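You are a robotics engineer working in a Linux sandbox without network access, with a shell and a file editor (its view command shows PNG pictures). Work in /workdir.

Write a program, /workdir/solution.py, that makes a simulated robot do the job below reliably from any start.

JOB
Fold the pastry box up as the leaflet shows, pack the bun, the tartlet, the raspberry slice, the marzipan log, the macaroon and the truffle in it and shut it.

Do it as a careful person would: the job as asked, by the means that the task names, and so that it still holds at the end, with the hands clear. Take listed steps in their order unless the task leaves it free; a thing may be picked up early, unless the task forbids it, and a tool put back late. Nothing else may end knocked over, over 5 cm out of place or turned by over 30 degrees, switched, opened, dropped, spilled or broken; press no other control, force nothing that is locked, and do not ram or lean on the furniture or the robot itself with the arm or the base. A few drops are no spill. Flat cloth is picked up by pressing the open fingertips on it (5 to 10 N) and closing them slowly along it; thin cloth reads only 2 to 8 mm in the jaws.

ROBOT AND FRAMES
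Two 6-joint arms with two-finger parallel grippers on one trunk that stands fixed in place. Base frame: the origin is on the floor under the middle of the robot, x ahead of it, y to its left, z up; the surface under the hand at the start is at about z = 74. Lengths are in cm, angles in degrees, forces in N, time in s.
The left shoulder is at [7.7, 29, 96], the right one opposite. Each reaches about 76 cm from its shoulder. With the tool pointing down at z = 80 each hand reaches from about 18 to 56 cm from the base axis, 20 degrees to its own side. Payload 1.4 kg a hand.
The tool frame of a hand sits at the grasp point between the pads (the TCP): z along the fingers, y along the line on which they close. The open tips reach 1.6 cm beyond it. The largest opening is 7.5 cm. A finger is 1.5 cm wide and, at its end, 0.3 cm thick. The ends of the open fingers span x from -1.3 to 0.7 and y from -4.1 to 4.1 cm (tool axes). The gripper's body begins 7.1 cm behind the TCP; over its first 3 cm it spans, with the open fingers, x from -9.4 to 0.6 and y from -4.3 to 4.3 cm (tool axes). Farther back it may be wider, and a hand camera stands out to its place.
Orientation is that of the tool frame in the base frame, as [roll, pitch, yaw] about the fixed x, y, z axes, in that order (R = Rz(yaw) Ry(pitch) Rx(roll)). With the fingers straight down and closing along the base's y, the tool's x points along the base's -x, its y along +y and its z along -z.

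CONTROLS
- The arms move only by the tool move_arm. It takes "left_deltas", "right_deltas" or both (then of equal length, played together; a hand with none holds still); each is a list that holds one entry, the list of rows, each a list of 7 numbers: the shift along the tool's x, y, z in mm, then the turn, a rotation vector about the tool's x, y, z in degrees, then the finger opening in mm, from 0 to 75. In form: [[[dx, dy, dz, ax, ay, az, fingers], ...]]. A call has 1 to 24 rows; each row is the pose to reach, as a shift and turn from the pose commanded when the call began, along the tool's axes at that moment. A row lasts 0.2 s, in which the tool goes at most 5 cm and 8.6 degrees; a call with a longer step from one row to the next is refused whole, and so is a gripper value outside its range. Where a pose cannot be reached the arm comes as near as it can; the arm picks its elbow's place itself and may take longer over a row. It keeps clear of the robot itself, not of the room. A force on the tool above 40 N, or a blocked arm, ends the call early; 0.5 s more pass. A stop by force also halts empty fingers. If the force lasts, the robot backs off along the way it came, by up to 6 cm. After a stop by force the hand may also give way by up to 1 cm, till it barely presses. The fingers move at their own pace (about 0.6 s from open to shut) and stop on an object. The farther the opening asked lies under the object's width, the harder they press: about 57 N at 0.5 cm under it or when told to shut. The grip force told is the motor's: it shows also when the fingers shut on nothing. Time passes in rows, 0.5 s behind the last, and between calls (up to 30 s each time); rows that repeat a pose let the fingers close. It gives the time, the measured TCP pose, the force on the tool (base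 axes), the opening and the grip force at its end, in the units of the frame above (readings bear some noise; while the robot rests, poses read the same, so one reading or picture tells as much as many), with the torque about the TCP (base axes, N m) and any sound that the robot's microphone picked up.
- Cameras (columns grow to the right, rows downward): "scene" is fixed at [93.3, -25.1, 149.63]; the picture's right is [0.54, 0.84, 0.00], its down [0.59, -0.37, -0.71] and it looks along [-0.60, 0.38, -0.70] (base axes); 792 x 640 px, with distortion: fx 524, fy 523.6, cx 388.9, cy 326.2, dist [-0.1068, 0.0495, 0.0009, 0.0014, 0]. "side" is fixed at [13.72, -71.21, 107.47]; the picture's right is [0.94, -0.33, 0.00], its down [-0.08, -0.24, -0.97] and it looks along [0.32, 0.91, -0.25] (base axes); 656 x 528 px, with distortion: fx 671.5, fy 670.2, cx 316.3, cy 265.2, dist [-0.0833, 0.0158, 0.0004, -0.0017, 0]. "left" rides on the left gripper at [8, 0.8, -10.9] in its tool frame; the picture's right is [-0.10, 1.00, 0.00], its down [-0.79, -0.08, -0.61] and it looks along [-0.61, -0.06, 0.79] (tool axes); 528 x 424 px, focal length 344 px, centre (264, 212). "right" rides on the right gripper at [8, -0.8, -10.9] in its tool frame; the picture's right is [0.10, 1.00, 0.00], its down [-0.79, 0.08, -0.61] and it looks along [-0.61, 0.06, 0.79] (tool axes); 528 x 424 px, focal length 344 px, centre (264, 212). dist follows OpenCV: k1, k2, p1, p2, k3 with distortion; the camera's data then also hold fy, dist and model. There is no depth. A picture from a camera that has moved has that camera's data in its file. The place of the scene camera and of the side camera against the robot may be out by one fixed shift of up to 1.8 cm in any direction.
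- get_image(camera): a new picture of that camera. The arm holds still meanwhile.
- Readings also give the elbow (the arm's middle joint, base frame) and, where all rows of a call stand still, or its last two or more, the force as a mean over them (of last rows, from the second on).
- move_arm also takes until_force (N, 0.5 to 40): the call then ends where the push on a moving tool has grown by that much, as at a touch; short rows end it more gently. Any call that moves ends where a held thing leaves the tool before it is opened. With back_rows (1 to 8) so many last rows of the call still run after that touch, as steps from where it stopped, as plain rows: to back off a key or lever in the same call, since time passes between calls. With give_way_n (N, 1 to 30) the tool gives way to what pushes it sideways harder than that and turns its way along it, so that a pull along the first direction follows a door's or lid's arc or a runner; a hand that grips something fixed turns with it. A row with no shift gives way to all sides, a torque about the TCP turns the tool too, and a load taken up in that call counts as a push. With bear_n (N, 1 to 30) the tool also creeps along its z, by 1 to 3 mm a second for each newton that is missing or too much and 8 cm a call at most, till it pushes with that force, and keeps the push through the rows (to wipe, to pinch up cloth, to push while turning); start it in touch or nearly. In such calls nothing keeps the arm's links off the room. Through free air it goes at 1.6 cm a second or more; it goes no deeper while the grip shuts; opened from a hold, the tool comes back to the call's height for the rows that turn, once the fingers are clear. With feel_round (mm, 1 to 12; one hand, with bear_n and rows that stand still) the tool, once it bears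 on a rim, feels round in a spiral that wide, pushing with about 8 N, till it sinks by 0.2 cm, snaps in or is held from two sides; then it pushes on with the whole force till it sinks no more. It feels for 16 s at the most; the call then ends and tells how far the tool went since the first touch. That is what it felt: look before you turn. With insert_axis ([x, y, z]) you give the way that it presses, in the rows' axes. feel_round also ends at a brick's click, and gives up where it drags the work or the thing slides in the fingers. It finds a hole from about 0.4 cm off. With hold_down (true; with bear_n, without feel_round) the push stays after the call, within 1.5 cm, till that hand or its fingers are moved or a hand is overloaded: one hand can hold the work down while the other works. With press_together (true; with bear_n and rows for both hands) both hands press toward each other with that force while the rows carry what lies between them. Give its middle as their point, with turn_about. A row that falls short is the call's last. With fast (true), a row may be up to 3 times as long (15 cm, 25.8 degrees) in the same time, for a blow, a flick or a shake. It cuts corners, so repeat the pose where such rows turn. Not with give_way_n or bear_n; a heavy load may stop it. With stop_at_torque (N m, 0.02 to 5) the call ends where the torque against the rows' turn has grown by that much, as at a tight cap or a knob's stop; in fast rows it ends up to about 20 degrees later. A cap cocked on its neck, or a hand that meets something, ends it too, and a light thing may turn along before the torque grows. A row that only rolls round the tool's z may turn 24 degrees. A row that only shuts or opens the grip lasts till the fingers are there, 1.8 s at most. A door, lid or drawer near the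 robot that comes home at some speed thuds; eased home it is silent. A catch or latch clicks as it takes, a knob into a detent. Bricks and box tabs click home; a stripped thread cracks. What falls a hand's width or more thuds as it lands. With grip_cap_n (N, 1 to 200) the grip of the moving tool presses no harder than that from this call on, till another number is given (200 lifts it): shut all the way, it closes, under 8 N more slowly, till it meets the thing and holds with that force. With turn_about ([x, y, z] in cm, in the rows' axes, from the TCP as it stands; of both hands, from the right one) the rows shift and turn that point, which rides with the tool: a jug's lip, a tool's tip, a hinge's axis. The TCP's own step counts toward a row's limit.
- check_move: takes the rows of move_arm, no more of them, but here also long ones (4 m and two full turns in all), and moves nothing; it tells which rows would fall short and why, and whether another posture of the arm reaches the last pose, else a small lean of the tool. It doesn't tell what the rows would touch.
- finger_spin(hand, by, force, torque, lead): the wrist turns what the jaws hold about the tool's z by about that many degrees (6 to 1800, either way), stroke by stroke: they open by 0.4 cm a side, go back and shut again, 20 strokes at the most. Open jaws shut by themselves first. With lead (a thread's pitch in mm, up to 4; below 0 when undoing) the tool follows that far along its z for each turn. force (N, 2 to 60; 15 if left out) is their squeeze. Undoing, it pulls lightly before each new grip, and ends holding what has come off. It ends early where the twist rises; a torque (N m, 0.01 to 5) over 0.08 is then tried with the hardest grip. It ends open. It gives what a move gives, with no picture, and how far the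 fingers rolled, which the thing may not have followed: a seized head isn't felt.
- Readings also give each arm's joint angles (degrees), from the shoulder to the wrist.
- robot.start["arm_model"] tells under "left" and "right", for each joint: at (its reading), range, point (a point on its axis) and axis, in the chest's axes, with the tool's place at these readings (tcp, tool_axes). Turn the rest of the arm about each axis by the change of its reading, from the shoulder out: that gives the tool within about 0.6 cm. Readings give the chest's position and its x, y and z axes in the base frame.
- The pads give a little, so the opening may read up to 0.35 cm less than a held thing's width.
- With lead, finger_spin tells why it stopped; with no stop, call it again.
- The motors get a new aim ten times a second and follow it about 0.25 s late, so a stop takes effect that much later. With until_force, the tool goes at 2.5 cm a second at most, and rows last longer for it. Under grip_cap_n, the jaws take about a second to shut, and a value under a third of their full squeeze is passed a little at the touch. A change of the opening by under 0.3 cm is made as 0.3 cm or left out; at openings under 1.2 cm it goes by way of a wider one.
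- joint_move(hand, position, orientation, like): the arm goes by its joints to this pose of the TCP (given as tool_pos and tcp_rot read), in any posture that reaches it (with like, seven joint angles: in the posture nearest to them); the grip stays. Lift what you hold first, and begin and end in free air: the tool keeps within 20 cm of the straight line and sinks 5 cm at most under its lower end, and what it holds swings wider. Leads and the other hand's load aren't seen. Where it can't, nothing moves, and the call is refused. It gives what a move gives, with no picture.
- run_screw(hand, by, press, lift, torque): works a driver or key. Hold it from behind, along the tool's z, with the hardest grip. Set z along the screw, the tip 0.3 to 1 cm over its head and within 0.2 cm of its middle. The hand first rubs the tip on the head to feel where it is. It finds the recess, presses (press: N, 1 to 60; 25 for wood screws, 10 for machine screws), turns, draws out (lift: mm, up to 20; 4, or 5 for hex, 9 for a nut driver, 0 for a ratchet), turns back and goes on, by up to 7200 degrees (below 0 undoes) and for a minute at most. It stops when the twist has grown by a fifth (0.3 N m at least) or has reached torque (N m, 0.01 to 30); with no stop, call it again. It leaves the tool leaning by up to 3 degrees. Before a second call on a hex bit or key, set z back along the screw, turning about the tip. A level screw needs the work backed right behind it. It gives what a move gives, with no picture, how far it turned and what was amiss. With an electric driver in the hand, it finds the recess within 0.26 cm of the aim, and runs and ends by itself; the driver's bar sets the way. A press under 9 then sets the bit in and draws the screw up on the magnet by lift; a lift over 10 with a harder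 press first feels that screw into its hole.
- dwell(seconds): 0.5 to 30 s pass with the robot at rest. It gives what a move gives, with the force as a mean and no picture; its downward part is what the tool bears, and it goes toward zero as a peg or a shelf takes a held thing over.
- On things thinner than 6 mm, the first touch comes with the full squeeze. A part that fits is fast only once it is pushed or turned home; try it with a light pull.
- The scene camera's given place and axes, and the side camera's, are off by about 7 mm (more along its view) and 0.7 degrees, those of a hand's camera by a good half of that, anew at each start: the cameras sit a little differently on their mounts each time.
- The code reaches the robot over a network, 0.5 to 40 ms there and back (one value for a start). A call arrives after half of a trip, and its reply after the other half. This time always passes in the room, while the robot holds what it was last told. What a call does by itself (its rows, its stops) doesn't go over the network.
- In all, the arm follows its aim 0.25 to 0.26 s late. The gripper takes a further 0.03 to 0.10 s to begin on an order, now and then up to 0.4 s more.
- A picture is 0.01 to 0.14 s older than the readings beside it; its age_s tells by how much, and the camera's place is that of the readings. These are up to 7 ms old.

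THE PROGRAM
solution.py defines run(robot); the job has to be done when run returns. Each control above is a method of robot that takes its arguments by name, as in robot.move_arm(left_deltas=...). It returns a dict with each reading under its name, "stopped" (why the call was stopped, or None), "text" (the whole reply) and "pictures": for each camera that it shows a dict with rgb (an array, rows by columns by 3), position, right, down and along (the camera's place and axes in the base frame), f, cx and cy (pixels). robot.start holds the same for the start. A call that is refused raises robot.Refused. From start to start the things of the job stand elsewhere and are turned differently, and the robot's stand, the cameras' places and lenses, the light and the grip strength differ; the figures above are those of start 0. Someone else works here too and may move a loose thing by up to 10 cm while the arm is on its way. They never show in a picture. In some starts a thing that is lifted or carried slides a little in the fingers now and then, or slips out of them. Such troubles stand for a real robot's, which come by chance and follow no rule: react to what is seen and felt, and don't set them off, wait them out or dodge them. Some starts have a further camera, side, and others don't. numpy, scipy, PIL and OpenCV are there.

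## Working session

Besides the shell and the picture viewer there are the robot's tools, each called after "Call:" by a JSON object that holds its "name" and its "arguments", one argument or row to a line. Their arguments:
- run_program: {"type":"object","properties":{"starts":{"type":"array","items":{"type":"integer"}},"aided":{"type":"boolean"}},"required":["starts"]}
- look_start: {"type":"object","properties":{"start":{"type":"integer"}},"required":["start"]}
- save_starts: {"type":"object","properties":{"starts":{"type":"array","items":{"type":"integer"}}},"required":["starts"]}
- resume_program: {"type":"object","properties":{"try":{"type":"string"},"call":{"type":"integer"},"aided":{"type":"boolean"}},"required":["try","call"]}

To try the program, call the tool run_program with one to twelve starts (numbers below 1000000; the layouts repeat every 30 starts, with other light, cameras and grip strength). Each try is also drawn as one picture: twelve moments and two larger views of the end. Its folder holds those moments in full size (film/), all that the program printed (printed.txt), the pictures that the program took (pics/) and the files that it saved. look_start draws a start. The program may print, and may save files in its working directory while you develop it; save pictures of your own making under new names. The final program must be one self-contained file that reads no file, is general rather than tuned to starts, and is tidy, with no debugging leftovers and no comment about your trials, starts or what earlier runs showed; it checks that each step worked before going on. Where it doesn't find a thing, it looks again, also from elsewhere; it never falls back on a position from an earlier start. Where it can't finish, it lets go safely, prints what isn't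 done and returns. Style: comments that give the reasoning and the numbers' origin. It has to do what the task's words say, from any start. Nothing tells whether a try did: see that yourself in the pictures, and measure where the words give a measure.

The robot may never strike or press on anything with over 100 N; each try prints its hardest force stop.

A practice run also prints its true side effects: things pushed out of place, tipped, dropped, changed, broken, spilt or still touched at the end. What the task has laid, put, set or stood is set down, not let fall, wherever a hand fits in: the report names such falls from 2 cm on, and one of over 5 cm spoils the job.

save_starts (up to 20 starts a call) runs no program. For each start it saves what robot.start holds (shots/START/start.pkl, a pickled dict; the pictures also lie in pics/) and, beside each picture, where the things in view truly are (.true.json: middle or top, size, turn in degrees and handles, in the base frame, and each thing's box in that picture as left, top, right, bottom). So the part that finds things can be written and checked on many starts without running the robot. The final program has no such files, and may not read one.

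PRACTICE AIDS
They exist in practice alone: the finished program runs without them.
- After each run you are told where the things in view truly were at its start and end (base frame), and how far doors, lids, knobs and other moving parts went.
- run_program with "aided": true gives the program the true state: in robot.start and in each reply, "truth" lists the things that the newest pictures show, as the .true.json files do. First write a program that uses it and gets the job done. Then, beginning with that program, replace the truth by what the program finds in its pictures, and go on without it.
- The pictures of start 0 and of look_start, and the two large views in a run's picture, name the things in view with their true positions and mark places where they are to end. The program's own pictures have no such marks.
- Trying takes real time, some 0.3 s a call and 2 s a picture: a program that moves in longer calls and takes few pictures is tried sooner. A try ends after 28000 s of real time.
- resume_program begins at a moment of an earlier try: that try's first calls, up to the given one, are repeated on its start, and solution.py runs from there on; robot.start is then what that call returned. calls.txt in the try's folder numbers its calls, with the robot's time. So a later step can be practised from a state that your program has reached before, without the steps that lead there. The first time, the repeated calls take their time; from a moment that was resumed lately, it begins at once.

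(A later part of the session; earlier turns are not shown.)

```bash
cd /workdir && wc -l src/*.py dev/*.py && cat src/00_head.py src/10_arm.py
```

```text
    71 src/00_head.py
   217 src/10_arm.py
   134 src/20_model.py
   200 src/30_vision.py
    57 src/40_calibrate.py
   192 src/50_fold.py
     7 dev/build.py
    10 dev/cal1.py
    25 dev/cal2.py
    29 dev/cal3.py
    17 dev/cmds.py
     8 dev/draw.py
    31 dev/dv.py
    19 dev/e1.py
     8 dev/e10.py
    18 dev/e11.py
    22 dev/e2.py
    26 dev/e3.py
    43 dev/e4.py
    26 dev/e5.py
    44 dev/e6.py
     6 dev/e7.py
     9 dev/e8.py
    11 dev/e9.py
    15 dev/fitk.py
    28 dev/kin0.py
   106 dev/lib0.py
    98 dev/lib1.py
    57 dev/lib2.py
    13 dev/mont.py
    31 dev/off.py
    22 dev/rect0.py
    16 dev/rect1.py
    12 dev/rect2.py
    12 dev/stops.py
    13 dev/t1.py
    12 dev/t2.py
    19 dev/t3.py
    12 dev/top.py
   144 dev/vis0.py
    63 dev/wrap.py
    35 dev/x1.py
    23 dev/x2.py
     7 dev/x3.py
    31 dev/xlib.py
  1999 total
"""Fold the pastry box, pack six pastries in it and shut it.

Units are cm, degrees, N and N m.  A hand's pose is that of the point midway between the ends of its
fingertips, in the base frame, as corrected by the calibration that the program makes at its start.
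"""
import re
from collections import namedtuple

import cv2
import numpy as np
from scipy.ndimage import distance_transform_edt
from scipy.sparse import coo_matrix
from scipy.sparse.csgraph import dijkstra
from scipy.spatial.transform import Rotation

TABLE = 74.0                      # the task's figure; the calibration takes up what it is out by
X, Y, UP = np.eye(3)
DOWN = np.diag([-1.0, 1.0, -1.0])  # the tool's axes with the fingers straight down


class Trouble(Exception):
    """A step went wrong in a way that another attempt may mend."""


class GiveUp(Exception):
    """The job can't be finished."""


def unit(v):
    v = np.asarray(v, float)
    return v / np.linalg.norm(v)


def turn(axis, degrees):
    return cv2.Rodrigues(np.radians(degrees) * np.asarray(axis, float))[0]


def turn_vector(R):
    return Rotation.from_matrix(R).as_rotvec(degrees=True)


def yaw_turns(degrees):
    """Turns about the vertical, for an array of angles."""
    c, s = np.cos(np.radians(degrees)), np.sin(np.radians(degrees))
    o = np.zeros_like(c)
    return np.stack([c, -s, o, s, c, o, o, o, o + 1], -1).reshape(np.shape(c) + (3, 3))


def sin(degrees):
    return np.sin(np.radians(degrees))


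def cos(degrees):
    return np.cos(np.radians(degrees))


def wrap(degrees):
    return (degrees + 180) % 360 - 180


def grid(*axes):
    """All combinations of the given values, one to a row."""
    return np.stack(np.meshgrid(*axes, indexing="ij"), -1).reshape(-1, len(axes))


def pointing_down(closing):
    """The tool's axes with the fingers straight down, closing along the given level direction."""
    y = unit(closing)
    return np.column_stack([np.cross(y, -UP), y, -UP])


# ---------------------------------------------------------------------------------------- the arms

# Link sizes are those of the robot's arm model.  The arm is a turret, three parallel pitch joints
# and a two-joint wrist; the fingertips lie 4.4 cm off the last joint's axis.
UPPER_ARM, FOREARM, WRIST_DROP = 26.4, np.array([24.5, 0, 6.0]), 7.4
WRIST_TO_TIP = np.array([4.4, 0, 18.23])
TCP_TO_TIP = np.array([0, 0, 1.6])
STRETCH = 51.3                                         # shoulder to pitch joint, just short of straight
RANGE = np.array([[-140, -88, -88, -178, -88, -118], [140, 118, 85, -4, 88, 118.0]])
STIFFNESS = np.array([80, 80, 80, 10, 10, 10.0])       # N m/rad: joint lag against the force read

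# The left hand's camera in the tool frame (from the tips); the right one is its mirror image.
CAMERA_PLACE = np.array([8.01, 0.79, -12.54])
CAMERA_AXES = np.array([[-.0975, .9952, 0], [-.7869, -.077, -.6122], [-.6093, -.0598, .7907]]).T

# What the calibration seeks, and how large each part is apt to be: six joint offsets, a shift of
# the arm's foot, and a shift and a turn of the camera on its mount.
CALIBRATION_SPREAD = np.array([.5, .7, .7, 3, 2, 4, 1.5, 1.5, .8, .4, .4, .4, .4, .4, .4])

# A pose to reach with an opening in cm, and the force (acting at a point) and moment that the hand
# is to exert there.
Step = namedtuple("Step", "tip R opening force at moment", defaults=(None, None, None))


def chain(foot, q):
    """Tip pose, joint axes and points on them, for the joint angles q."""
    R = turn(UP, q[0])
    p = foot + R @ (2 * X)
    axes, points = [UP], [foot]
    for angle, link in zip(q[1:4], (UPPER_ARM * UP, FOREARM, -WRIST_DROP * UP)):
        axes.append(R[:, 1])
        points.append(p)
        R = R @ turn(Y, angle)
        p = p + R @ link
    axes.append(R[:, 0])
    R = R @ turn(X, q[4])
    axes.append(R[:, 2])
    R = R @ turn(UP, q[5]) @ DOWN
    return p + R @ WRIST_TO_TIP, R, np.array(axes), np.array(points + [p, p])


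def solve_chain(foot, tip, R):
    """Joint angles for tip poses (arrays of them, too) and the stretch that they ask of the arm."""
    w = tip - R @ WRIST_TO_TIP - foot
    turret = np.degrees(np.arctan2(w[..., 1], w[..., 0]))
    M = yaw_turns(-turret) @ R @ DOWN
    pitch = np.degrees(np.arctan2(M[..., 0, 2], M[..., 2, 2]))
    sway = np.degrees(np.arcsin(np.clip(-M[..., 1, 2], -1, 1)))
    spin = np.degrees(np.arctan2(M[..., 1, 0], M[..., 1, 1]))
    out = np.hypot(w[..., 0], w[..., 1]) - 2 + WRIST_DROP * sin(pitch)
    up = w[..., 2] + WRIST_DROP * cos(pitch)
    stretch, fore = np.hypot(out, up), np.linalg.norm(FOREARM)
    bend = np.arccos(np.clip((stretch ** 2 - UPPER_ARM ** 2 - fore ** 2) / (2 * UPPER_ARM * fore), -1, 1))
    shoulder = np.degrees(np.arctan2(out, up) - np.arctan2(fore * np.sin(bend), UPPER_ARM + fore * np.cos(bend)))
    elbow = np.degrees(bend - np.arctan2(FOREARM[0], FOREARM[2]))
    return np.stack([turret, shoulder, elbow, pitch - shoulder - elbow, sway, spin], -1), stretch


class Arm:
    """One arm: its readings, its calibration and the pose that it was last told."""

    def __init__(self, side, start):
        self.side = side
        sign = 1 if side == "left" else -1
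        self.foot = np.array([6, 30 * sign, 95.99])
        self.camera_place = CAMERA_PLACE * [1, sign, 1]
        self.camera_axes = CAMERA_AXES * np.outer([1, sign, 1], [sign, 1, 1])
        self.calibration = np.zeros(15)
        self.beyond = np.zeros(6)                         # what each joint is aimed past its place, against a load
        self.read(start)
        self.aim = self.read_pose
        self.aim_opening = min(self.opening, 7.5)

    def read(self, reply):
        get = lambda name: reply[f"{self.side}_{name}"]
        R = Rotation.from_euler("xyz", get("tcp_rot"), degrees=True).as_matrix()
        self.read_pose = np.array(get("tool_pos")), R
        self.joints = solve_chain(self.foot, self.read_pose[0] + R @ TCP_TO_TIP, R)[0]
        self.opening, self.grip, self.force = get("opening"), get("grasp_force"), np.array(get("force"))

    def pose(self, joints=None, calibration=None):
        c = self.calibration if calibration is None else calibration
        return chain(self.foot + c[6:9], (self.joints if joints is None else joints) + c[:6])[:2]

    def camera(self, joints=None, calibration=None):
        c = self.calibration if calibration is None else calibration
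        tip, R = self.pose(joints, c)
        return tip + R @ (self.camera_place + c[9:12]), R @ turn(c[12:], 1) @ self.camera_axes

    def joints_for(self, tip, R):
        q, stretch = solve_chain(self.foot + self.calibration[6:9], tip, R)
        return q - self.calibration[:6], stretch

    def margin(self, tip, R):
        """How far poses lie within the arm's range, in degrees (1 cm of stretch counts as 4)."""
        q, stretch = self.joints_for(tip, R)
        low, high = self.limits()
        return np.minimum(4 * (STRETCH - stretch), np.minimum(q - low, high - q).min(-1))

    def limits(self):
        """The stops hold for the true angles, and the controller minds them in the read ones."""
        return RANGE[0] - np.minimum(self.calibration[:6], 0), RANGE[1] - np.maximum(self.calibration[:6], 0)

    def strain(self, step):
        """How far a step's force puts the command from the hand.  At about 1 the arm counts as blocked."""
        (p, R), (p0, R0) = self.command(step), self.command(step._replace(force=None))
        return max(np.linalg.norm(p - p0) / 15, np.linalg.norm(turn_vector(R @ R0.T)) / 28)

    def command(self, step):
        """The TCP pose to ask for.  The joints are springs, so a force is had by aiming each joint
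        beyond its place by the torque that the force needs there."""
        q = self.joints_for(step.tip, step.R)[0]
        if step.force is not None:
            _, _, axes, points = chain(self.foot + self.calibration[6:9], q + self.calibration[:6])
            at = step.tip if step.at is None else step.at
            torque = np.cross(axes, at - points) @ step.force / 100
            if step.moment is not None:
                torque = torque + axes @ step.moment
            q = q + np.degrees(torque / STIFFNESS)
        tip, R = chain(self.foot, q + self.beyond)[:2]
        return tip - R @ TCP_TO_TIP, R

    def rows(self, commands, pace):
        """Commands (place, axes, opening) cut into rows; a pace of 1 is just under the limit of 5 cm and
        8.6 degrees a row."""
        (p0, R0), rows = self.aim, []
        for p, R, opening in commands:
            change = turn_vector(R0.T @ R)
            count = int(max(np.linalg.norm(p - p0) / 4.7, np.linalg.norm(change) / 8.2) / pace) + 1
            rows += [(p0 + (p - p0) * k / count, R0 @ turn(change, k / count), opening) for k in range(1, count + 1)]
            p0, R0 = p, R
        return rows


class Body:
    """Both arms, and the calls that move them."""

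    def __init__(self, robot):
        self.robot = robot
        self.left, self.right = Arm("left", robot.start), Arm("right", robot.start)
        self.heard = ""

    def take(self, reply):
        self.left.read(reply)
        self.right.read(reply)
        self.heard += reply["text"]
        return reply

    def move(self, arm, steps, pace=0.7, carrying=False, **options):
        """Runs one arm through the steps.  A stop or a pose out of reach is Trouble.  The robot also stops
        when card merely slides between the fingers; that counts only while `carrying`."""
        rows, slips = arm.rows([(*arm.command(step), step.opening) for step in steps], pace), 0
        while rows:
            part, (p0, R0) = rows[:24], arm.aim
            deltas = [[*map(float, 10 * R0.T @ (p - p0)), *map(float, turn_vector(R0.T @ R)),
                       float(np.clip(10 * opening, 0, 75))] for p, R, opening in part]
            reply = self.take(self.robot.move_arm(**{arm.side + "_deltas": [deltas]}, **options))
            arm.aim, arm.aim_opening = part[-1][:2], part[-1][2]
            if not reply["stopped"] and "out of reach" not in reply["text"]:
                rows = rows[24:]
                continue
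            arm.aim, slips = arm.read_pose, slips + 1
            slipped = re.search(r"in row (\d+).*left the tool", reply["text"])
            if not slipped or carrying or slips > 4:
                raise Trouble(reply["stopped"] or f"the {arm.side} hand fell short of a pose")
            rows = arm.rows(rows[int(slipped[1]) - 1:], 1)

    def settle(self, arm, step):
        """Friction leaves the wrist joints up to 2 degrees short.  Aiming as far beyond brings them
        home, and the same friction then keeps them there."""
        goal = arm.joints_for(step.tip, step.R)[0]
        if np.linalg.norm(arm.pose()[0] - step.tip) > 0.25 or abs(goal - arm.joints).max() > 1:
            beyond = Step(*arm.pose(goal + np.clip(goal - arm.joints, -3, 3)), step.opening)
            self.move(arm, [beyond] * 3 + [step])

    def insist(self, arm, step, within=0.25, tries=4):
        """Aims ever further beyond a pose till the hand is there in spite of its load, and keeps that aim."""
        for _ in range(tries):
            if np.linalg.norm(arm.pose()[0] - step.tip) < within:
                return True
            arm.beyond += 0.8 * np.clip(arm.joints_for(step.tip, step.R)[0] - arm.joints, -3, 3)
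            self.move(arm, [step] * 2, 0.3)
        return False

    def wait(self, seconds):
        reply = self.take(self.robot.dwell(seconds=seconds))
        if reply["stopped"]:
            for arm in (self.left, self.right):
                if arm.side in reply["stopped"]:
                    arm.aim = arm.read_pose
            raise Trouble(reply["stopped"])

    def travel(self, arm, goal, height=11.0, **options):
        """To a pose by way of a safe height over the table.  The wrist joints go straight to their
        new angles, so that the last one unwinds the way that it can."""
        (tip, R), level = arm.pose(), TABLE + height
        arm.beyond = np.zeros(6)
        over = lambda p: np.array([p[0], p[1], max(p[2], level)])
        low, high = arm.limits()

        def reachable(p, R):
            """A leaning hand may have to come more upright at that height."""
            for _ in range(15):
                if arm.margin(p, R) > 2 or arm.joints_for(p, R)[0][3] < -60:
                    break
                R = turn(unit(np.cross(p - arm.foot, UP) * [1, 1, 0]), 3) @ R
            return np.clip(arm.joints_for(p, R)[0], low + 2, high - 2)

        q0, q1 = reachable(over(tip), R), reachable(over(goal.tip), goal.R)
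        count = int(max(np.abs(q1 - q0).max() / 5.5, np.linalg.norm(goal.tip - tip) / 3.5)) + 1
        steps = [Step(*arm.pose(q0), arm.aim_opening)]
        for share in np.arange(1, count + 1) / count:
            p, R = arm.pose(q0 + (q1 - q0) * share)
            steps.append(Step(*arm.pose(reachable(over(p), R)), goal.opening))
        self.move(arm, steps + [goal], pace=1, **options)
```

```bash
cd /workdir && cat src/20_model.py src/50_fold.py
```

```text
# ----------------------------------------------------------------------------------------- the box

# The blank as measured in the hand cameras' pictures.  Its frame lies in the middle of the base,
# halfway through the 0.3 cm card, with y toward the lid.
HALF_CARD = 0.15
Panel = namedtuple("Panel", "parent crease outward outline")


def mirrored(points):
    return [(-x, y) for x, y in points[::-1]]


def symmetric(*points):
    return list(points) + mirrored(points)


PANELS = {
    "base": Panel(None, (0, 0), (0, 1), symmetric((9.15, -8.15), (9.15, 8.15))),
    "front wall": Panel("base", (0, -8.15), (0, -1), symmetric((9.27, -12.96), (9.27, -8.15))),
    "wall top": Panel("front wall", (0, -12.96), (0, -1), symmetric((8.85, -13.64), (8.85, -12.96))),
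    "inner wall": Panel("wall top", (0, -13.64), (0, -1), symmetric((8.6, -18.33), (8.85, -13.64))),
    "back wall": Panel("base", (0, 8.15), (0, 1), symmetric((9.15, 8.15), (9.15, 12.95))),
    "lid": Panel("back wall", (0, 12.95), (0, 1), symmetric((8.67, 12.95), (8.67, 28.3))),
    "lid flap": Panel("lid", (0, 28.3), (0, 1), symmetric((8.15, 28.3), (7.07, 32.27))),
}
for _name, _sign, _flip in (("right", 1, list), ("left", -1, mirrored)):
    PANELS[_name + " side"] = Panel("base", (9.15 * _sign, 0), (_sign, 0), _flip(
        [(9.15, -7.82), (13.95, -7.82), (13.95, 7.82), (9.15, 7.82)]))
    PANELS[_name + " front ear"] = Panel(_name + " side", (11.6 * _sign, -7.82), (0, -1), _flip(
        [(9.45, -7.82), (9.45, -13.82), (12.8, -13.82), (13.77, -11.8), (13.77, -7.82)]))
    PANELS[_name + " back ear"] = Panel(_name + " side", (11.6 * _sign, 7.82), (0, 1), _flip(
        [(13.77, 7.82), (13.77, 11.3), (12.8, 13.32), (9.45, 13.32), (9.45, 7.82)]))
    PANELS[_name + " lid wing"] = Panel("lid", (8.67 * _sign, 21.9), (_sign, 0), _flip(
        [(8.67, 13.6), (9.5, 13.75), (10.4, 14.5), (11.65, 15.95), (12.63, 17.9), (12.63, 25.95), (8.67, 27.65)]))
NAMES = list(PANELS)
CUT, CREASE, SLOT = range(3)


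def crease_of(name):
    """A point on a panel's crease, the direction into the panel and the axis that folds it up."""
    point, outward = (np.array([*v, 0.0]) for v in PANELS[name][1:3])
    return point, outward, np.cross(outward, UP)


def placements(angles):
    """Each panel's turn and shift from where it lies in the flat blank."""
    placed = {"base": (np.eye(3), np.zeros(3))}
    for name in NAMES[1:]:
        point, _, axis = crease_of(name)
        R, (parent_R, parent_t) = turn(axis, angles[name]), placed[PANELS[name].parent]
        placed[name] = parent_R @ R, parent_t + parent_R @ (point - R @ point)
    return tuple(np.array([placed[name][k] for name in NAMES]) for k in (0, 1))


def make_marks(spacing=0.6):
    """Points along all that shows as a line: cut edges, creases and the two slots."""
    def on_crease(name, q):
        point, outward, axis = (v[:2] for v in crease_of(name))
        along = np.array(PANELS[name].outline) @ axis
        return abs((q - point) @ outward) < 1e-6 and along.min() <= q @ axis <= along.max()

    lines = [(0, SLOT, (x - 1.6, -7.53), (x + 1.6, -7.53)) for x in (-5, 5)]
    for index, (name, panel) in enumerate(PANELS.items()):
        for a, b in zip(panel.outline, panel.outline[1:] + panel.outline[:1]):
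            middle = np.add(a, b) / 2
            if panel.parent and on_crease(name, middle):
                if name not in ("wall top", "inner wall"):    # these two blur into one broad line
                    lines.append((index, CREASE, a, b))
            elif not any(PANELS[other].parent == name and on_crease(other, middle) for other in NAMES):
                lines.append((index, CUT, a, b))
    rows = []
    for index, kind, a, b in lines:
        a, b = np.array([*a, 0.0]), np.array([*b, 0.0])
        count = int(np.linalg.norm(b - a) / spacing)
        rows += [[index, kind, *(a + (b - a) * (k + 0.5) / count), *unit(b - a)] for k in range(count)]
    rows = np.array(rows)
    return rows[:, 0].astype(int), rows[:, 1].astype(int), rows[:, 2:5], rows[:, 5:8]


def half_planes(outline):
    corners = np.array(outline)
    sides = np.roll(corners, -1, 0) - corners
    normals = np.c_[sides[:, 1], -sides[:, 0]] / np.linalg.norm(sides, axis=1)[:, None]
    return normals, (normals * corners).sum(1)


MARK_PANEL, MARK_KIND, MARK_POINT, MARK_ALONG = make_marks()
BOUNDS = [half_planes(panel.outline) for panel in PANELS.values()]


def ray_hits(eye, points, turns, shifts):
    """At what share of the way from the eye to each point each panel is met (inf where it isn't)."""
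    shares = np.full((len(NAMES), len(points)), np.inf)
    for index, (normals, limits) in enumerate(BOUNDS):
        start, ways = (eye - shifts[index]) @ turns[index], (points - eye) @ turns[index]
        share = -start[2] / np.where(abs(ways[:, 2]) < 1e-9, 1e-9, ways[:, 2])
        inside = ((start[:2] + share[:, None] * ways[:, :2]) @ normals.T - limits).max(1) < 0.05
        shares[index] = np.where(inside & (share > 0), share, np.inf)
    return shares


class Box:
    """Where the box is believed to be (x, y, yaw) and how far each crease is folded."""

    def __init__(self, place, angles=None):
        self.place = np.array(place, float)
        self.angles = dict(angles or dict.fromkeys(NAMES, 0.0))

    def copy(self):
        return Box(self.place, self.angles)

    @property
    def R(self):
        return turn(UP, self.place[2])

    @property
    def origin(self):
        return np.array([*self.place[:2], TABLE + HALF_CARD])

    def point(self, local):
        return self.origin + np.asarray(local, float) @ self.R.T

    def step(self, step):
        """A step given in the box's frame, in the base frame."""
        turned = lambda v: None if v is None else self.R @ v
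        return Step(self.point(step.tip), self.R @ step.R, step.opening, turned(step.force),
                    None if step.at is None else self.point(step.at), turned(step.moment))

    def marks(self, points=MARK_POINT, panels=MARK_PANEL):
        """Points of the flat blank, where the folds have taken them (in the box's frame)."""
        turns, shifts = placements(self.angles)
        return np.einsum("nij,nj->ni", turns[panels], points) + shifts[panels]


# ----------------------------------------------------------------------------------------- folding

FREE_GRIP = 200                  # the cap that lifts the cap


def sink(press):
    """How far below the surface the tips read under a press: the pads and the links give."""
    return 0.2 + 0.022 * press


class Hinge:
    """Poses about a crease, in the box's frame.  The flat flap lies along `out` from `point`; the
    hand closes across the crease, with its outer finger on the flap's side."""

    def __init__(self, point, out, flip, knuckle=0.0):
        self.point, self.out, self.flip = np.array(point, float), np.array(out, float), flip
        self.knuckle = knuckle                            # the strip between two creases that fold as one
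        self.axis = np.cross(self.out, UP)

    def step(self, u, z, roll, opening, anchor=0.0, press=0.0, share=None):
        """The hand rolled so that its outer finger rises.  The point that lies u outward of the crease
        and z above it is the inner tip (anchor -1), the outer one (1) or between; `share` says the same
        of where the hand presses down."""
        R = turn(self.axis, roll) @ pointing_down(self.flip * self.out)
        half = self.flip * R[:, 1] * opening / 2
        tip = self.point + u * self.out + z * UP - anchor * half
        return Step(tip, R, opening, -press * UP, tip + (anchor if share is None else share) * half * (1 + 0.4 / max(opening, 2)))

    def gripping(self, angle, opening, depth=1.3, press=0.0):
        """The hand lined up with the flap at this angle, its tips `depth` from the crease."""
        return self.step(*self.reach(angle, depth), angle - 90, opening, press=press)._replace(at=self.point)

    def reach(self, angle, depth):
        """How far outward and up the flap is, `depth` along it."""
        rest = depth - self.knuckle
        return rest * cos(angle) + self.knuckle * cos(angle / 2), rest * sin(angle) + self.knuckle * sin(angle / 2)


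def act(job, arm, steps, pace=0.7, **options):
    job.move(arm, [job.box.step(step) for step in steps], pace, **options)


def approach(job, arm, step, **options):
    job.travel(arm, job.box.step(step), **options)
    job.settle(arm, job.box.step(step))


def pinch_step(hinge, angle, inside, roll, opening, share=-1.0, inward=6):
    """The inner tip presses on the base.  Its friction and the arm's inward push bear the squeeze, until
    the flap is steep enough (35 degrees) to stop that tip in the corner."""
    flat = np.clip((35 - angle - 1.3 * roll) / 10, 0, 1)
    press = 17 + 5 * flat
    step = hinge.step(-inside, HALF_CARD - sink(press) + 0.3 * sin(max(roll, 0)), roll, opening, -1, press, share)
    return step._replace(force=step.force - inward * flat * hinge.out)


def pinch_up(job, arm, hinge, length, angle, top=32, inside=0.7, slack=0.8, squeeze=12):
    """Lifts a flap that lies on the table.  The inner tip holds the blank down just inside the crease,
    the outer one squeezes on the flap's edge, and the hand rolls about the inner one.  Tells the last
    roll at which the flap was held."""
    def feasible(roll):
        step = job.box.step(pinch_step(hinge, angle, inside, roll, length + inside))
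        return arm.strain(step) < 0.9 and arm.margin(step.tip, step.R) > 3

    top = next((roll - 2 for roll in range(12, top + 1, 2) if not feasible(roll)), top)
    level = -2.3                                          # the inner tip stands on card, the outer on the table
    landing, snug, shut = max(7.5 - length * cos(angle) - 0.7, inside), min(length + inside, 7.5), length - slack
    approach(job, arm, hinge.step(-landing, 1.2, level, 7.5, -1), grip_cap_n=FREE_GRIP)
    act(job, arm, [hinge.step(-landing, 0, level, 7.5, -1), pinch_step(hinge, 0, landing, level, 7.5, -0.65, 0)], 0.2)
    act(job, arm, [pinch_step(hinge, 0, inside, -3, snug, -0.65, 0)] * 3)
    act(job, arm, [pinch_step(hinge, 0, inside, -3, snug, -0.65)._replace(opening=shut)] * 4, 0.3, grip_cap_n=12)
    held = 0
    for roll in np.linspace(0, top, int(top / 12) + 2)[1:]:
        inside = max(arm.opening - length, 0)
        act(job, arm, [pinch_step(hinge, angle, inside, roll, arm.opening)._replace(opening=shut)], 0.15, grip_cap_n=squeeze)
        if arm.grip < 2 and angle < 20:
            break
        job.wait(5 if roll == top else 1.5)               # the crease takes a set in about 2 s
        held = roll
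    # The press goes first: opening under it would wedge the inner tip into the table.
    act(job, arm, [hinge.step(-inside, 0.1, roll, arm.opening, -1)._replace(opening=shut)], 0.4)
    act(job, arm, [hinge.step(-inside - 0.3, 0.8, roll, 6.5, -1), hinge.step(-2, 2, 0, 7.5, -1)], grip_cap_n=FREE_GRIP)
    return held


def overfold(job, arm, hinge, length, angle, top, hold=8, least=1.2):
    """Takes a raised flap by its faces and folds it far past its aim, since it springs back by 40 %.
    Pressing down at the crease keeps the rest of the box from tipping up."""
    within = lambda step: arm.margin(*job.box.step(step)[:2]) > 3
    lean = next((a for a in np.arange(np.clip(70 - angle, 0, 25), 0, -2) if within(hinge.step(length, 3, -a, 5, 1))), 0)
    # The outer tip goes as far under the flap as the table lets it.
    u, z = hinge.reach(angle, length)
    overlap = min(z / cos(lean) - 0.1, length - least)
    u, z = u - overlap * sin(lean), z - overlap * cos(lean) - 0.2
    opening = min(overlap * np.tan(np.radians(abs(90 - lean - angle))) + 2.6, 7)
    outside = lambda gap, back: hinge.step(u + gap + back * sin(lean), z + back * cos(lean), -lean, opening, 1)
    approach(job, arm, outside(0.9, overlap + 1))
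    act(job, arm, [outside(0.9, 0), outside(0, 0)], 0.3)
    # The shutting fingers draw the flap into line with them, and the blank slides to suit.
    shift = u - z * np.tan(np.radians(lean)) - opening / 2 / cos(lean)
    job.box.place[:2] += (job.box.R @ hinge.out)[:2] * shift
    depth = length - overlap
    start = (z + opening / 2 * sin(lean)) / cos(lean)
    act(job, arm, [hinge.gripping(90 - lean, 0, start)] * 2 + [hinge.gripping(90 - lean, 0, depth)] * 3)
    if overlap < 2:
        top, hold = min(top, 105), 3                      # too little in hand for the full fold
    top = next(a for a in range(top, 60, -1) if within(hinge.gripping(a, 0, depth)))
    act(job, arm, [hinge.gripping(a, 0, depth, press=6) for a in np.linspace(90 - lean, top, 6)], 0.5)
    job.wait(hold)
    rest = 0.62 * (top - 6)
    act(job, arm, [hinge.gripping(a, 0, depth, press=3) for a in np.linspace(top, rest + 10, 4)]
        + [hinge.gripping(rest + 10, 4, depth)] * 2 + [hinge.gripping(rest + 10, 4, length + 1.5), hinge.gripping(90, 4, 8)])


def ear_step(sx, sy, flip, angle, z, opening, loaded=False):
    corner, along = np.array([9.15 * sx, 7.82 * sy, 0]), turn(UP, angle * sx * sy) @ (sy * Y)
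    R = pointing_down(flip * np.cross(UP, along))
    tip = corner + along * (2.2 if flip > 0 else 4.6) + z * UP
    return Step(tip, R, opening, -3 * UP, corner, 0.6 * sy * X) if loaded else Step(tip, R, opening)


def fold_ear(job, arm, sx, sy, flip, top=142, hold=8):
    pose = lambda *a: ear_step(sx, sy, flip, *a)
    approach(job, arm, pose(0, 7, 3))
    act(job, arm, [pose(0, 1.1, 3)] + [pose(0, 1.1, 0)] * 3)
    act(job, arm, [pose(a, 1.1, 0, True) for a in np.linspace(0, top, 22)])
    job.wait(hold)
    rest = 0.62 * (top - 6)
    act(job, arm, [pose(a, 1.1, 0, True) for a in np.linspace(top, rest, 8)] + [pose(rest, 1.1, 2)] * 3 + [pose(rest, 9, 2)])


def slide(job, arm, hinge, places):
    """Takes the box by a standing side wall and slides it through the places."""
    approach(job, arm, hinge.gripping(90, 4, 8))
    act(job, arm, [hinge.gripping(90, 4, 1.6)] + [hinge.gripping(90, 0, 1.6)] * 3)
    steps, last = [], job.box.place
    for place in places:
        count = int(max(np.linalg.norm((place - last)[:2]) / 1.5, abs(place[2] - last[2]) / 4)) + 1
        steps += [Box(last + (place - last) * k / count).step(hinge.gripping(90, 0, 1.6)) for k in range(1, count + 1)]
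        last = place
    job.move(arm, steps)
    job.box.place = last
    act(job, arm, [hinge.gripping(90, 3, 1.6)] * 2 + [hinge.gripping(90, 3, 9)])


def way(angle):
    """The direction of a front panel that is folded this far from flat."""
    return np.array([0, -cos(angle), sin(angle)])


def scoop_step(flip, y, z, lean, opening, inward=0.0, down=0.0):
    step = Hinge((0, 0, 0), -Y, flip).step(-y, z, -lean, opening, 1, 0, 0)
    return step._replace(force=inward * Y - down * UP)


def tuck(top, inner, z, inward, down):
    """The outer tip at height z on the upright front wall, the inner one 2.9 cm along the inner wall."""
    _, y, height = 0.68 * way(90 + top) + 2.9 * way(90 + top + inner) + HALF_CARD * way(top + inner) + [0, 0.15, 4.81 - z]
    return -8.3, z, np.degrees(np.arctan2(height, y)), np.hypot(height, y), inward, down


def hold_step(z, press=0.0):
    return Hinge((-2, 0, 0), -Y, -1).step(-2.5, z, 28, 0, 0, press)


def scoop(job, flip):
    left, right = job.left, job.right
    pose = lambda *a: scoop_step(flip, *a)
    between = lambda a, b: [pose(*p) for p in np.linspace(a, b, 6)[1:]]
    top = job.box.angles["wall top"]
    approach(job, left, hold_step(2))
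    act(job, left, [hold_step(0.2), hold_step(HALF_CARD - sink(12), 12)], 0.3)
    if job.box.angles["front wall"] < 20:
        root = lambda front: -8.15 * Y + 4.81 * way(front) + 1.1 * way(front + top) + HALF_CARD * way(front + top - 90)
        y, z = root(0)[1:]
        approach(job, right, pose(y - 3.5, z + 3, 40, 7.5))
        act(job, right, [pose(y - 1, z, 40, 7.5), pose(y, z, 40, 7.5, 5)], 0.2)
        act(job, right, [pose(*root(front)[1:], 40, 7.5, 5, -4 * cos(front)) for front in np.linspace(0, 60, 13)], 0.2)
        job.wait(3)
        act(job, right, [pose(-15.2, 3, 40, 7.5)], 0.3)
    landing = tuck(top - 12, 0, 3.4, 6, 0)
    ramp = [(-15.2, 1.4, 40, 7.5, 0, 0), (-12.5, 1.6, 40, 7.5, 2, -2), (-10.4, 2.7, 46, 7.5, 4, -1), (*landing[:3], 7.5, 6, 0)]
    act(job, right, [pose(*p) for p in ramp], 0.15)
    path = [ramp[-1], landing, tuck(90, 0, 3.0, 4, 4), tuck(90, 30, 2.5, 2, 9), tuck(90, 60, 2.1, 0, 9), tuck(90, 80, 1.9, 0, 7)]
    for a, b in zip(path, path[1:]):
        act(job, right, between(a, b), 0.3)
    squeeze = lambda z, down: pose(-8.3, z, 0, 1.0, 0, down)._replace(opening=0)
    act(job, right, [squeeze(1.9, 7)] * 6)
    act(job, right, [squeeze(1.9, 15)] * 4, 0.2)
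    act(job, right, [pose(-9, 1.9, 0, 2.4)] * 3)
    act(job, right, [pose(-9.5, 1.9, 0, 6)] * 3 + [pose(-9.5, 8, 0, 6)], 0.4)
    act(job, left, [hold_step(2), hold_step(10)._replace(tip=np.array([-2, 10, 12]))])
```

```bash
cd /workdir && cat dev/build.py dev/wrap.py dev/xlib.py dev/x3.py
```

```text
import sys,glob,pickle,base64
src=''.join(open(f).read() for f in sorted(glob.glob('/workdir/src/*.py')))
res=None
if len(sys.argv)>2:
    d=glob.glob(f'/workdir/runs/{sys.argv[2]}*')[0]; n,b=pickle.load(open(d+'/marks.pkl','rb'))[sys.argv[3]]; res=(n,base64.b64encode(b).decode()); print('resume',d.split('/')[-1],n)
code=src+open('/workdir/dev/wrap.py').read()+open('/workdir/dev/xlib.py').read()+f'\nRESUME={res!r}\n'+open(f'/workdir/dev/{sys.argv[1]}.py').read()
compile(code,'s','exec'); open('/workdir/solution.py','w').write(code)

# ================= dev only =================
import pickle, base64, time, traceback
np.set_printoptions(precision=2, suppress=True, linewidth=200)
_out=open('out.txt','w')
def say(*a):
    _out.write(' '.join(str(x) for x in a)+'\n'); _out.flush()
SHORT={'front wall':'F','wall top':'T','inner wall':'I','back wall':'B','lid':'L','lid flap':'LF','right side':'rS','left side':'lS','right front ear':'rFE','left front ear':'lFE','right back ear':'rBE','left back ear':'lBE','right lid wing':'rW','left lid wing':'lW'}
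class Logged:
    def __init__(s,robot,n0=0):
        s.r=robot; s.start=robot.start; s.Refused=robot.Refused; s.n=n0; s.log=[]; s.T={}; s.shown={}; s.job=None; s.marks={}; s.verbose=True; s.see(robot.start)
    def see(s,rep):
        t=rep.get('truth') or []
        for x in (t if isinstance(t,list) else t['things']): s.T[x['name']]=x
    def __getattr__(s,name):
        def call(**k):
            rep=getattr(s.r,name)(**k); s.n+=1; s.see(rep); j=s.job
            st=None if j is None or getattr(j,'box',None) is None else dict(place=j.box.place.copy(),angles=dict(j.box.angles),cal=[j.left.calibration.copy(),j.right.calibration.copy()])
            s.log.append((s.n,name,k,dict(rep),st,dict(s.T)))
            if name!='get_image':
                odd=[l for l in rep['text'].split('\n') if l and not l.startswith(('t:','left_','right_','chest','left joints allow','right joints allow','stops so far'))]
                if odd: say('   NOTE',s.n,odd)
                if s.verbose and j is not None and getattr(j,'box',None) is not None:
                    if name=='move_arm': s.sides=[h for h in('left','right') if h+'_deltas' in k]
                    for h in getattr(s,'sides',['left']):
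                        arm=getattr(j,h); arm.read(rep); s.line(arm,rep)
            return rep
        return call
    def box(s):
        t=s.T['pastry box']; b=Box((*t['centre'][:2],t['yaw']))
        for n in NAMES[1:]: b.angles[n]=s.T.get('pastry box '+n,{}).get('now',0.)
        return b
    def line(s,arm,rep):
        b=s.box() if 'pastry box' in s.T else s.job.box; tip,R=arm.pose(); p=(tip-b.origin)@b.R; ch=[]
        if 'pastry box' in s.T:
            for n in NAMES[1:]:
                if abs(b.angles[n]-s.shown.get(n,0))>.7: ch.append(f'{SHORT[n]}={b.angles[n]:.0f}'); s.shown[n]=b.angles[n]
            t=s.T['pastry box']; pl=np.r_[b.place,t['tilt']]
            if np.abs(pl-s.shown.get('pl',0)).max()>.25: ch.append('@%.1f,%.1f,%.1f t%.0f'%tuple(pl)); s.shown['pl']=pl
        z=b.R.T@R[:,2]; f=b.R.T@np.array(rep.get(arm.side+'_mean force',arm.force))
        say(f"{s.n} {arm.side[0]} {p[0]:.1f},{p[1]:.1f},{p[2]:.2f} z{np.degrees(np.arcsin(z[0])):.0f},{np.degrees(np.arcsin(z[1])):.0f} o{arm.opening:.2f} g{arm.grip:.0f} f{f[0]:.0f},{f[1]:.0f},{f[2]:.0f}",*ch)
    def mark(s,name):
        j=s.job; say('== MARK',name,s.n)
        s.marks[name]=(s.n,pickle.dumps(dict(T=s.T,arms=[{k:getattr(a,k) for k in('calibration','aim','aim_opening')} for a in(j.left,j.right)],box=(j.box.place,j.box.angles),extra={k:v for k,v in j.__dict__.items() if k in getattr(j,'KEEP',())})))
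def true_look(job,*a,pic=True):
    if pic: job.robot.get_image(camera='left')
    job.box=job.robot.box()
def true_calibrate(job,arm):
    job.robot.verbose=False; box=job.robot.box(); sights=[]; over=np.array([np.clip(box.place[0],31,45),box.place[1] if arm.side=='left' else min(box.place[1],12),TABLE])
    for step in calibration_steps(arm,over):
        job.travel(arm,step); v=View(job.robot.get_image(camera=arm.side)['pictures'][arm.side],arm); fit=sight_of_blank(v,box,len(sights)>2)
        if fit.support>.7:
            sights.append((v,fit)); arm.calibration,_,m=solve_calibration(arm,sights,box.place,[.01]*3)
    say('cal',arm.side,arm.calibration,m); job.robot.verbose=True
def run(robot):
    r=Logged(robot,RESUME[0] if RESUME else 0); job=(Job if 'Job' in globals() else Body)(r); r.job=job
    if RESUME:
        d=pickle.loads(base64.b64decode(RESUME[1])); r.T={**d['T'],**r.T}
        for a,x in zip((job.left,job.right),d['arms']): a.__dict__.update(x)
        job.box=Box(*d['box']); job.__dict__.update(d['extra'])
    try: main(job)
    except Exception: say(traceback.format_exc()[-900:])
    finally: pickle.dump(r.log,open('log.pkl','wb')); pickle.dump(r.marks,open('marks.pkl','wb'))
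def worst(job,arm,steps): return min(arm.margin(*job.box.step(s)[:2]) for s in steps)
def best_hinge(job,arm,p,u):
    hs=[Hinge(p,u,f) for f in(1,-1)]; sc=[worst(job,arm,[h.step(2,0,0,7.5),h.step(0,0,48,4.5,-1),h.gripping(75,0),h.gripping(141,0)]) for h in hs]
    say('flip',np.round(sc)); return hs[int(np.argmax(sc))]
def rise(job,arm):
    p,R=arm.pose(); job.move(arm,[Step(p+UP,R,arm.aim_opening),Step(p+3*UP,R,7.5)],grip_cap_n=200)
def flap(job,n,p,u,Ln,goal=72,top=141):
    L=job.left; r=job.robot
    say('==',n); h=best_hinge(job,L,p,u)
    for k in range(4):
        if job.box.angles[n]>17: break
        try: pinch_up(job,L,h,Ln,job.box.angles[n])
        except Trouble: rise(job,L)
        true_look(job,pic=False)
    for k in range(3):
        if job.box.angles[n]>goal: break
        overfold(job,L,h,Ln,job.box.angles[n],top); true_look(job)
    r.mark(n); return h
def side(job,n,sx,**k): return flap(job,n,(9.15*sx,0,0),(sx,0,0),4.8,**k)
def to(job,*place,sx=-1):
    v=job.robot.verbose; job.robot.verbose=False
    slide(job,job.left,Hinge((9.15*sx,0,0),(sx,0,0),-sx),[np.array(place,float)]); true_look(job); job.robot.verbose=v; say('slid',job.box.place)
def ears(job):
    L=job.left; r=job.robot
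    for sx,sy in((1,1),(-1,1),(-1,-1),(1,-1)):
        sc=[worst(job,L,[ear_step(sx,sy,f,a,1,0) for a in np.linspace(0,142,12)]) for f in(1,-1)]; say('== ear',sx,sy,np.round(sc))
        fold_ear(job,L,sx,sy,(1,-1)[int(np.argmax(sc))]); true_look(job)
    r.mark('ears')
def begin(job):
    job.box=job.robot.box(); job.travel(job.right,Step(np.array([25,-35,98.]),DOWN,7.5))
    true_calibrate(job,job.left); job.robot.mark('cal')
def main(job):
    L=job.left; R=job.right; r=job.robot; true_look(job); r.verbose=False
    to(job,34,19,-10); job.travel(L,Step(np.array([30,48,96.]),DOWN,7.5))
    R.calibration=np.array([0.46,0.23,0.22,3.42,-2.92,1.27,1.27,0.61,0.2,-0.35,-0.27,-0.07,0.,0.04,0.05]); r.verbose=True
    job.travel(R,Step(np.array([30,-12,96.]),DOWN,7.5)); r.mark('rcal')
    scoop(job,-1); r.get_image(camera='right'); r.mark('scooped')
    r.get_image(camera='scene')
```

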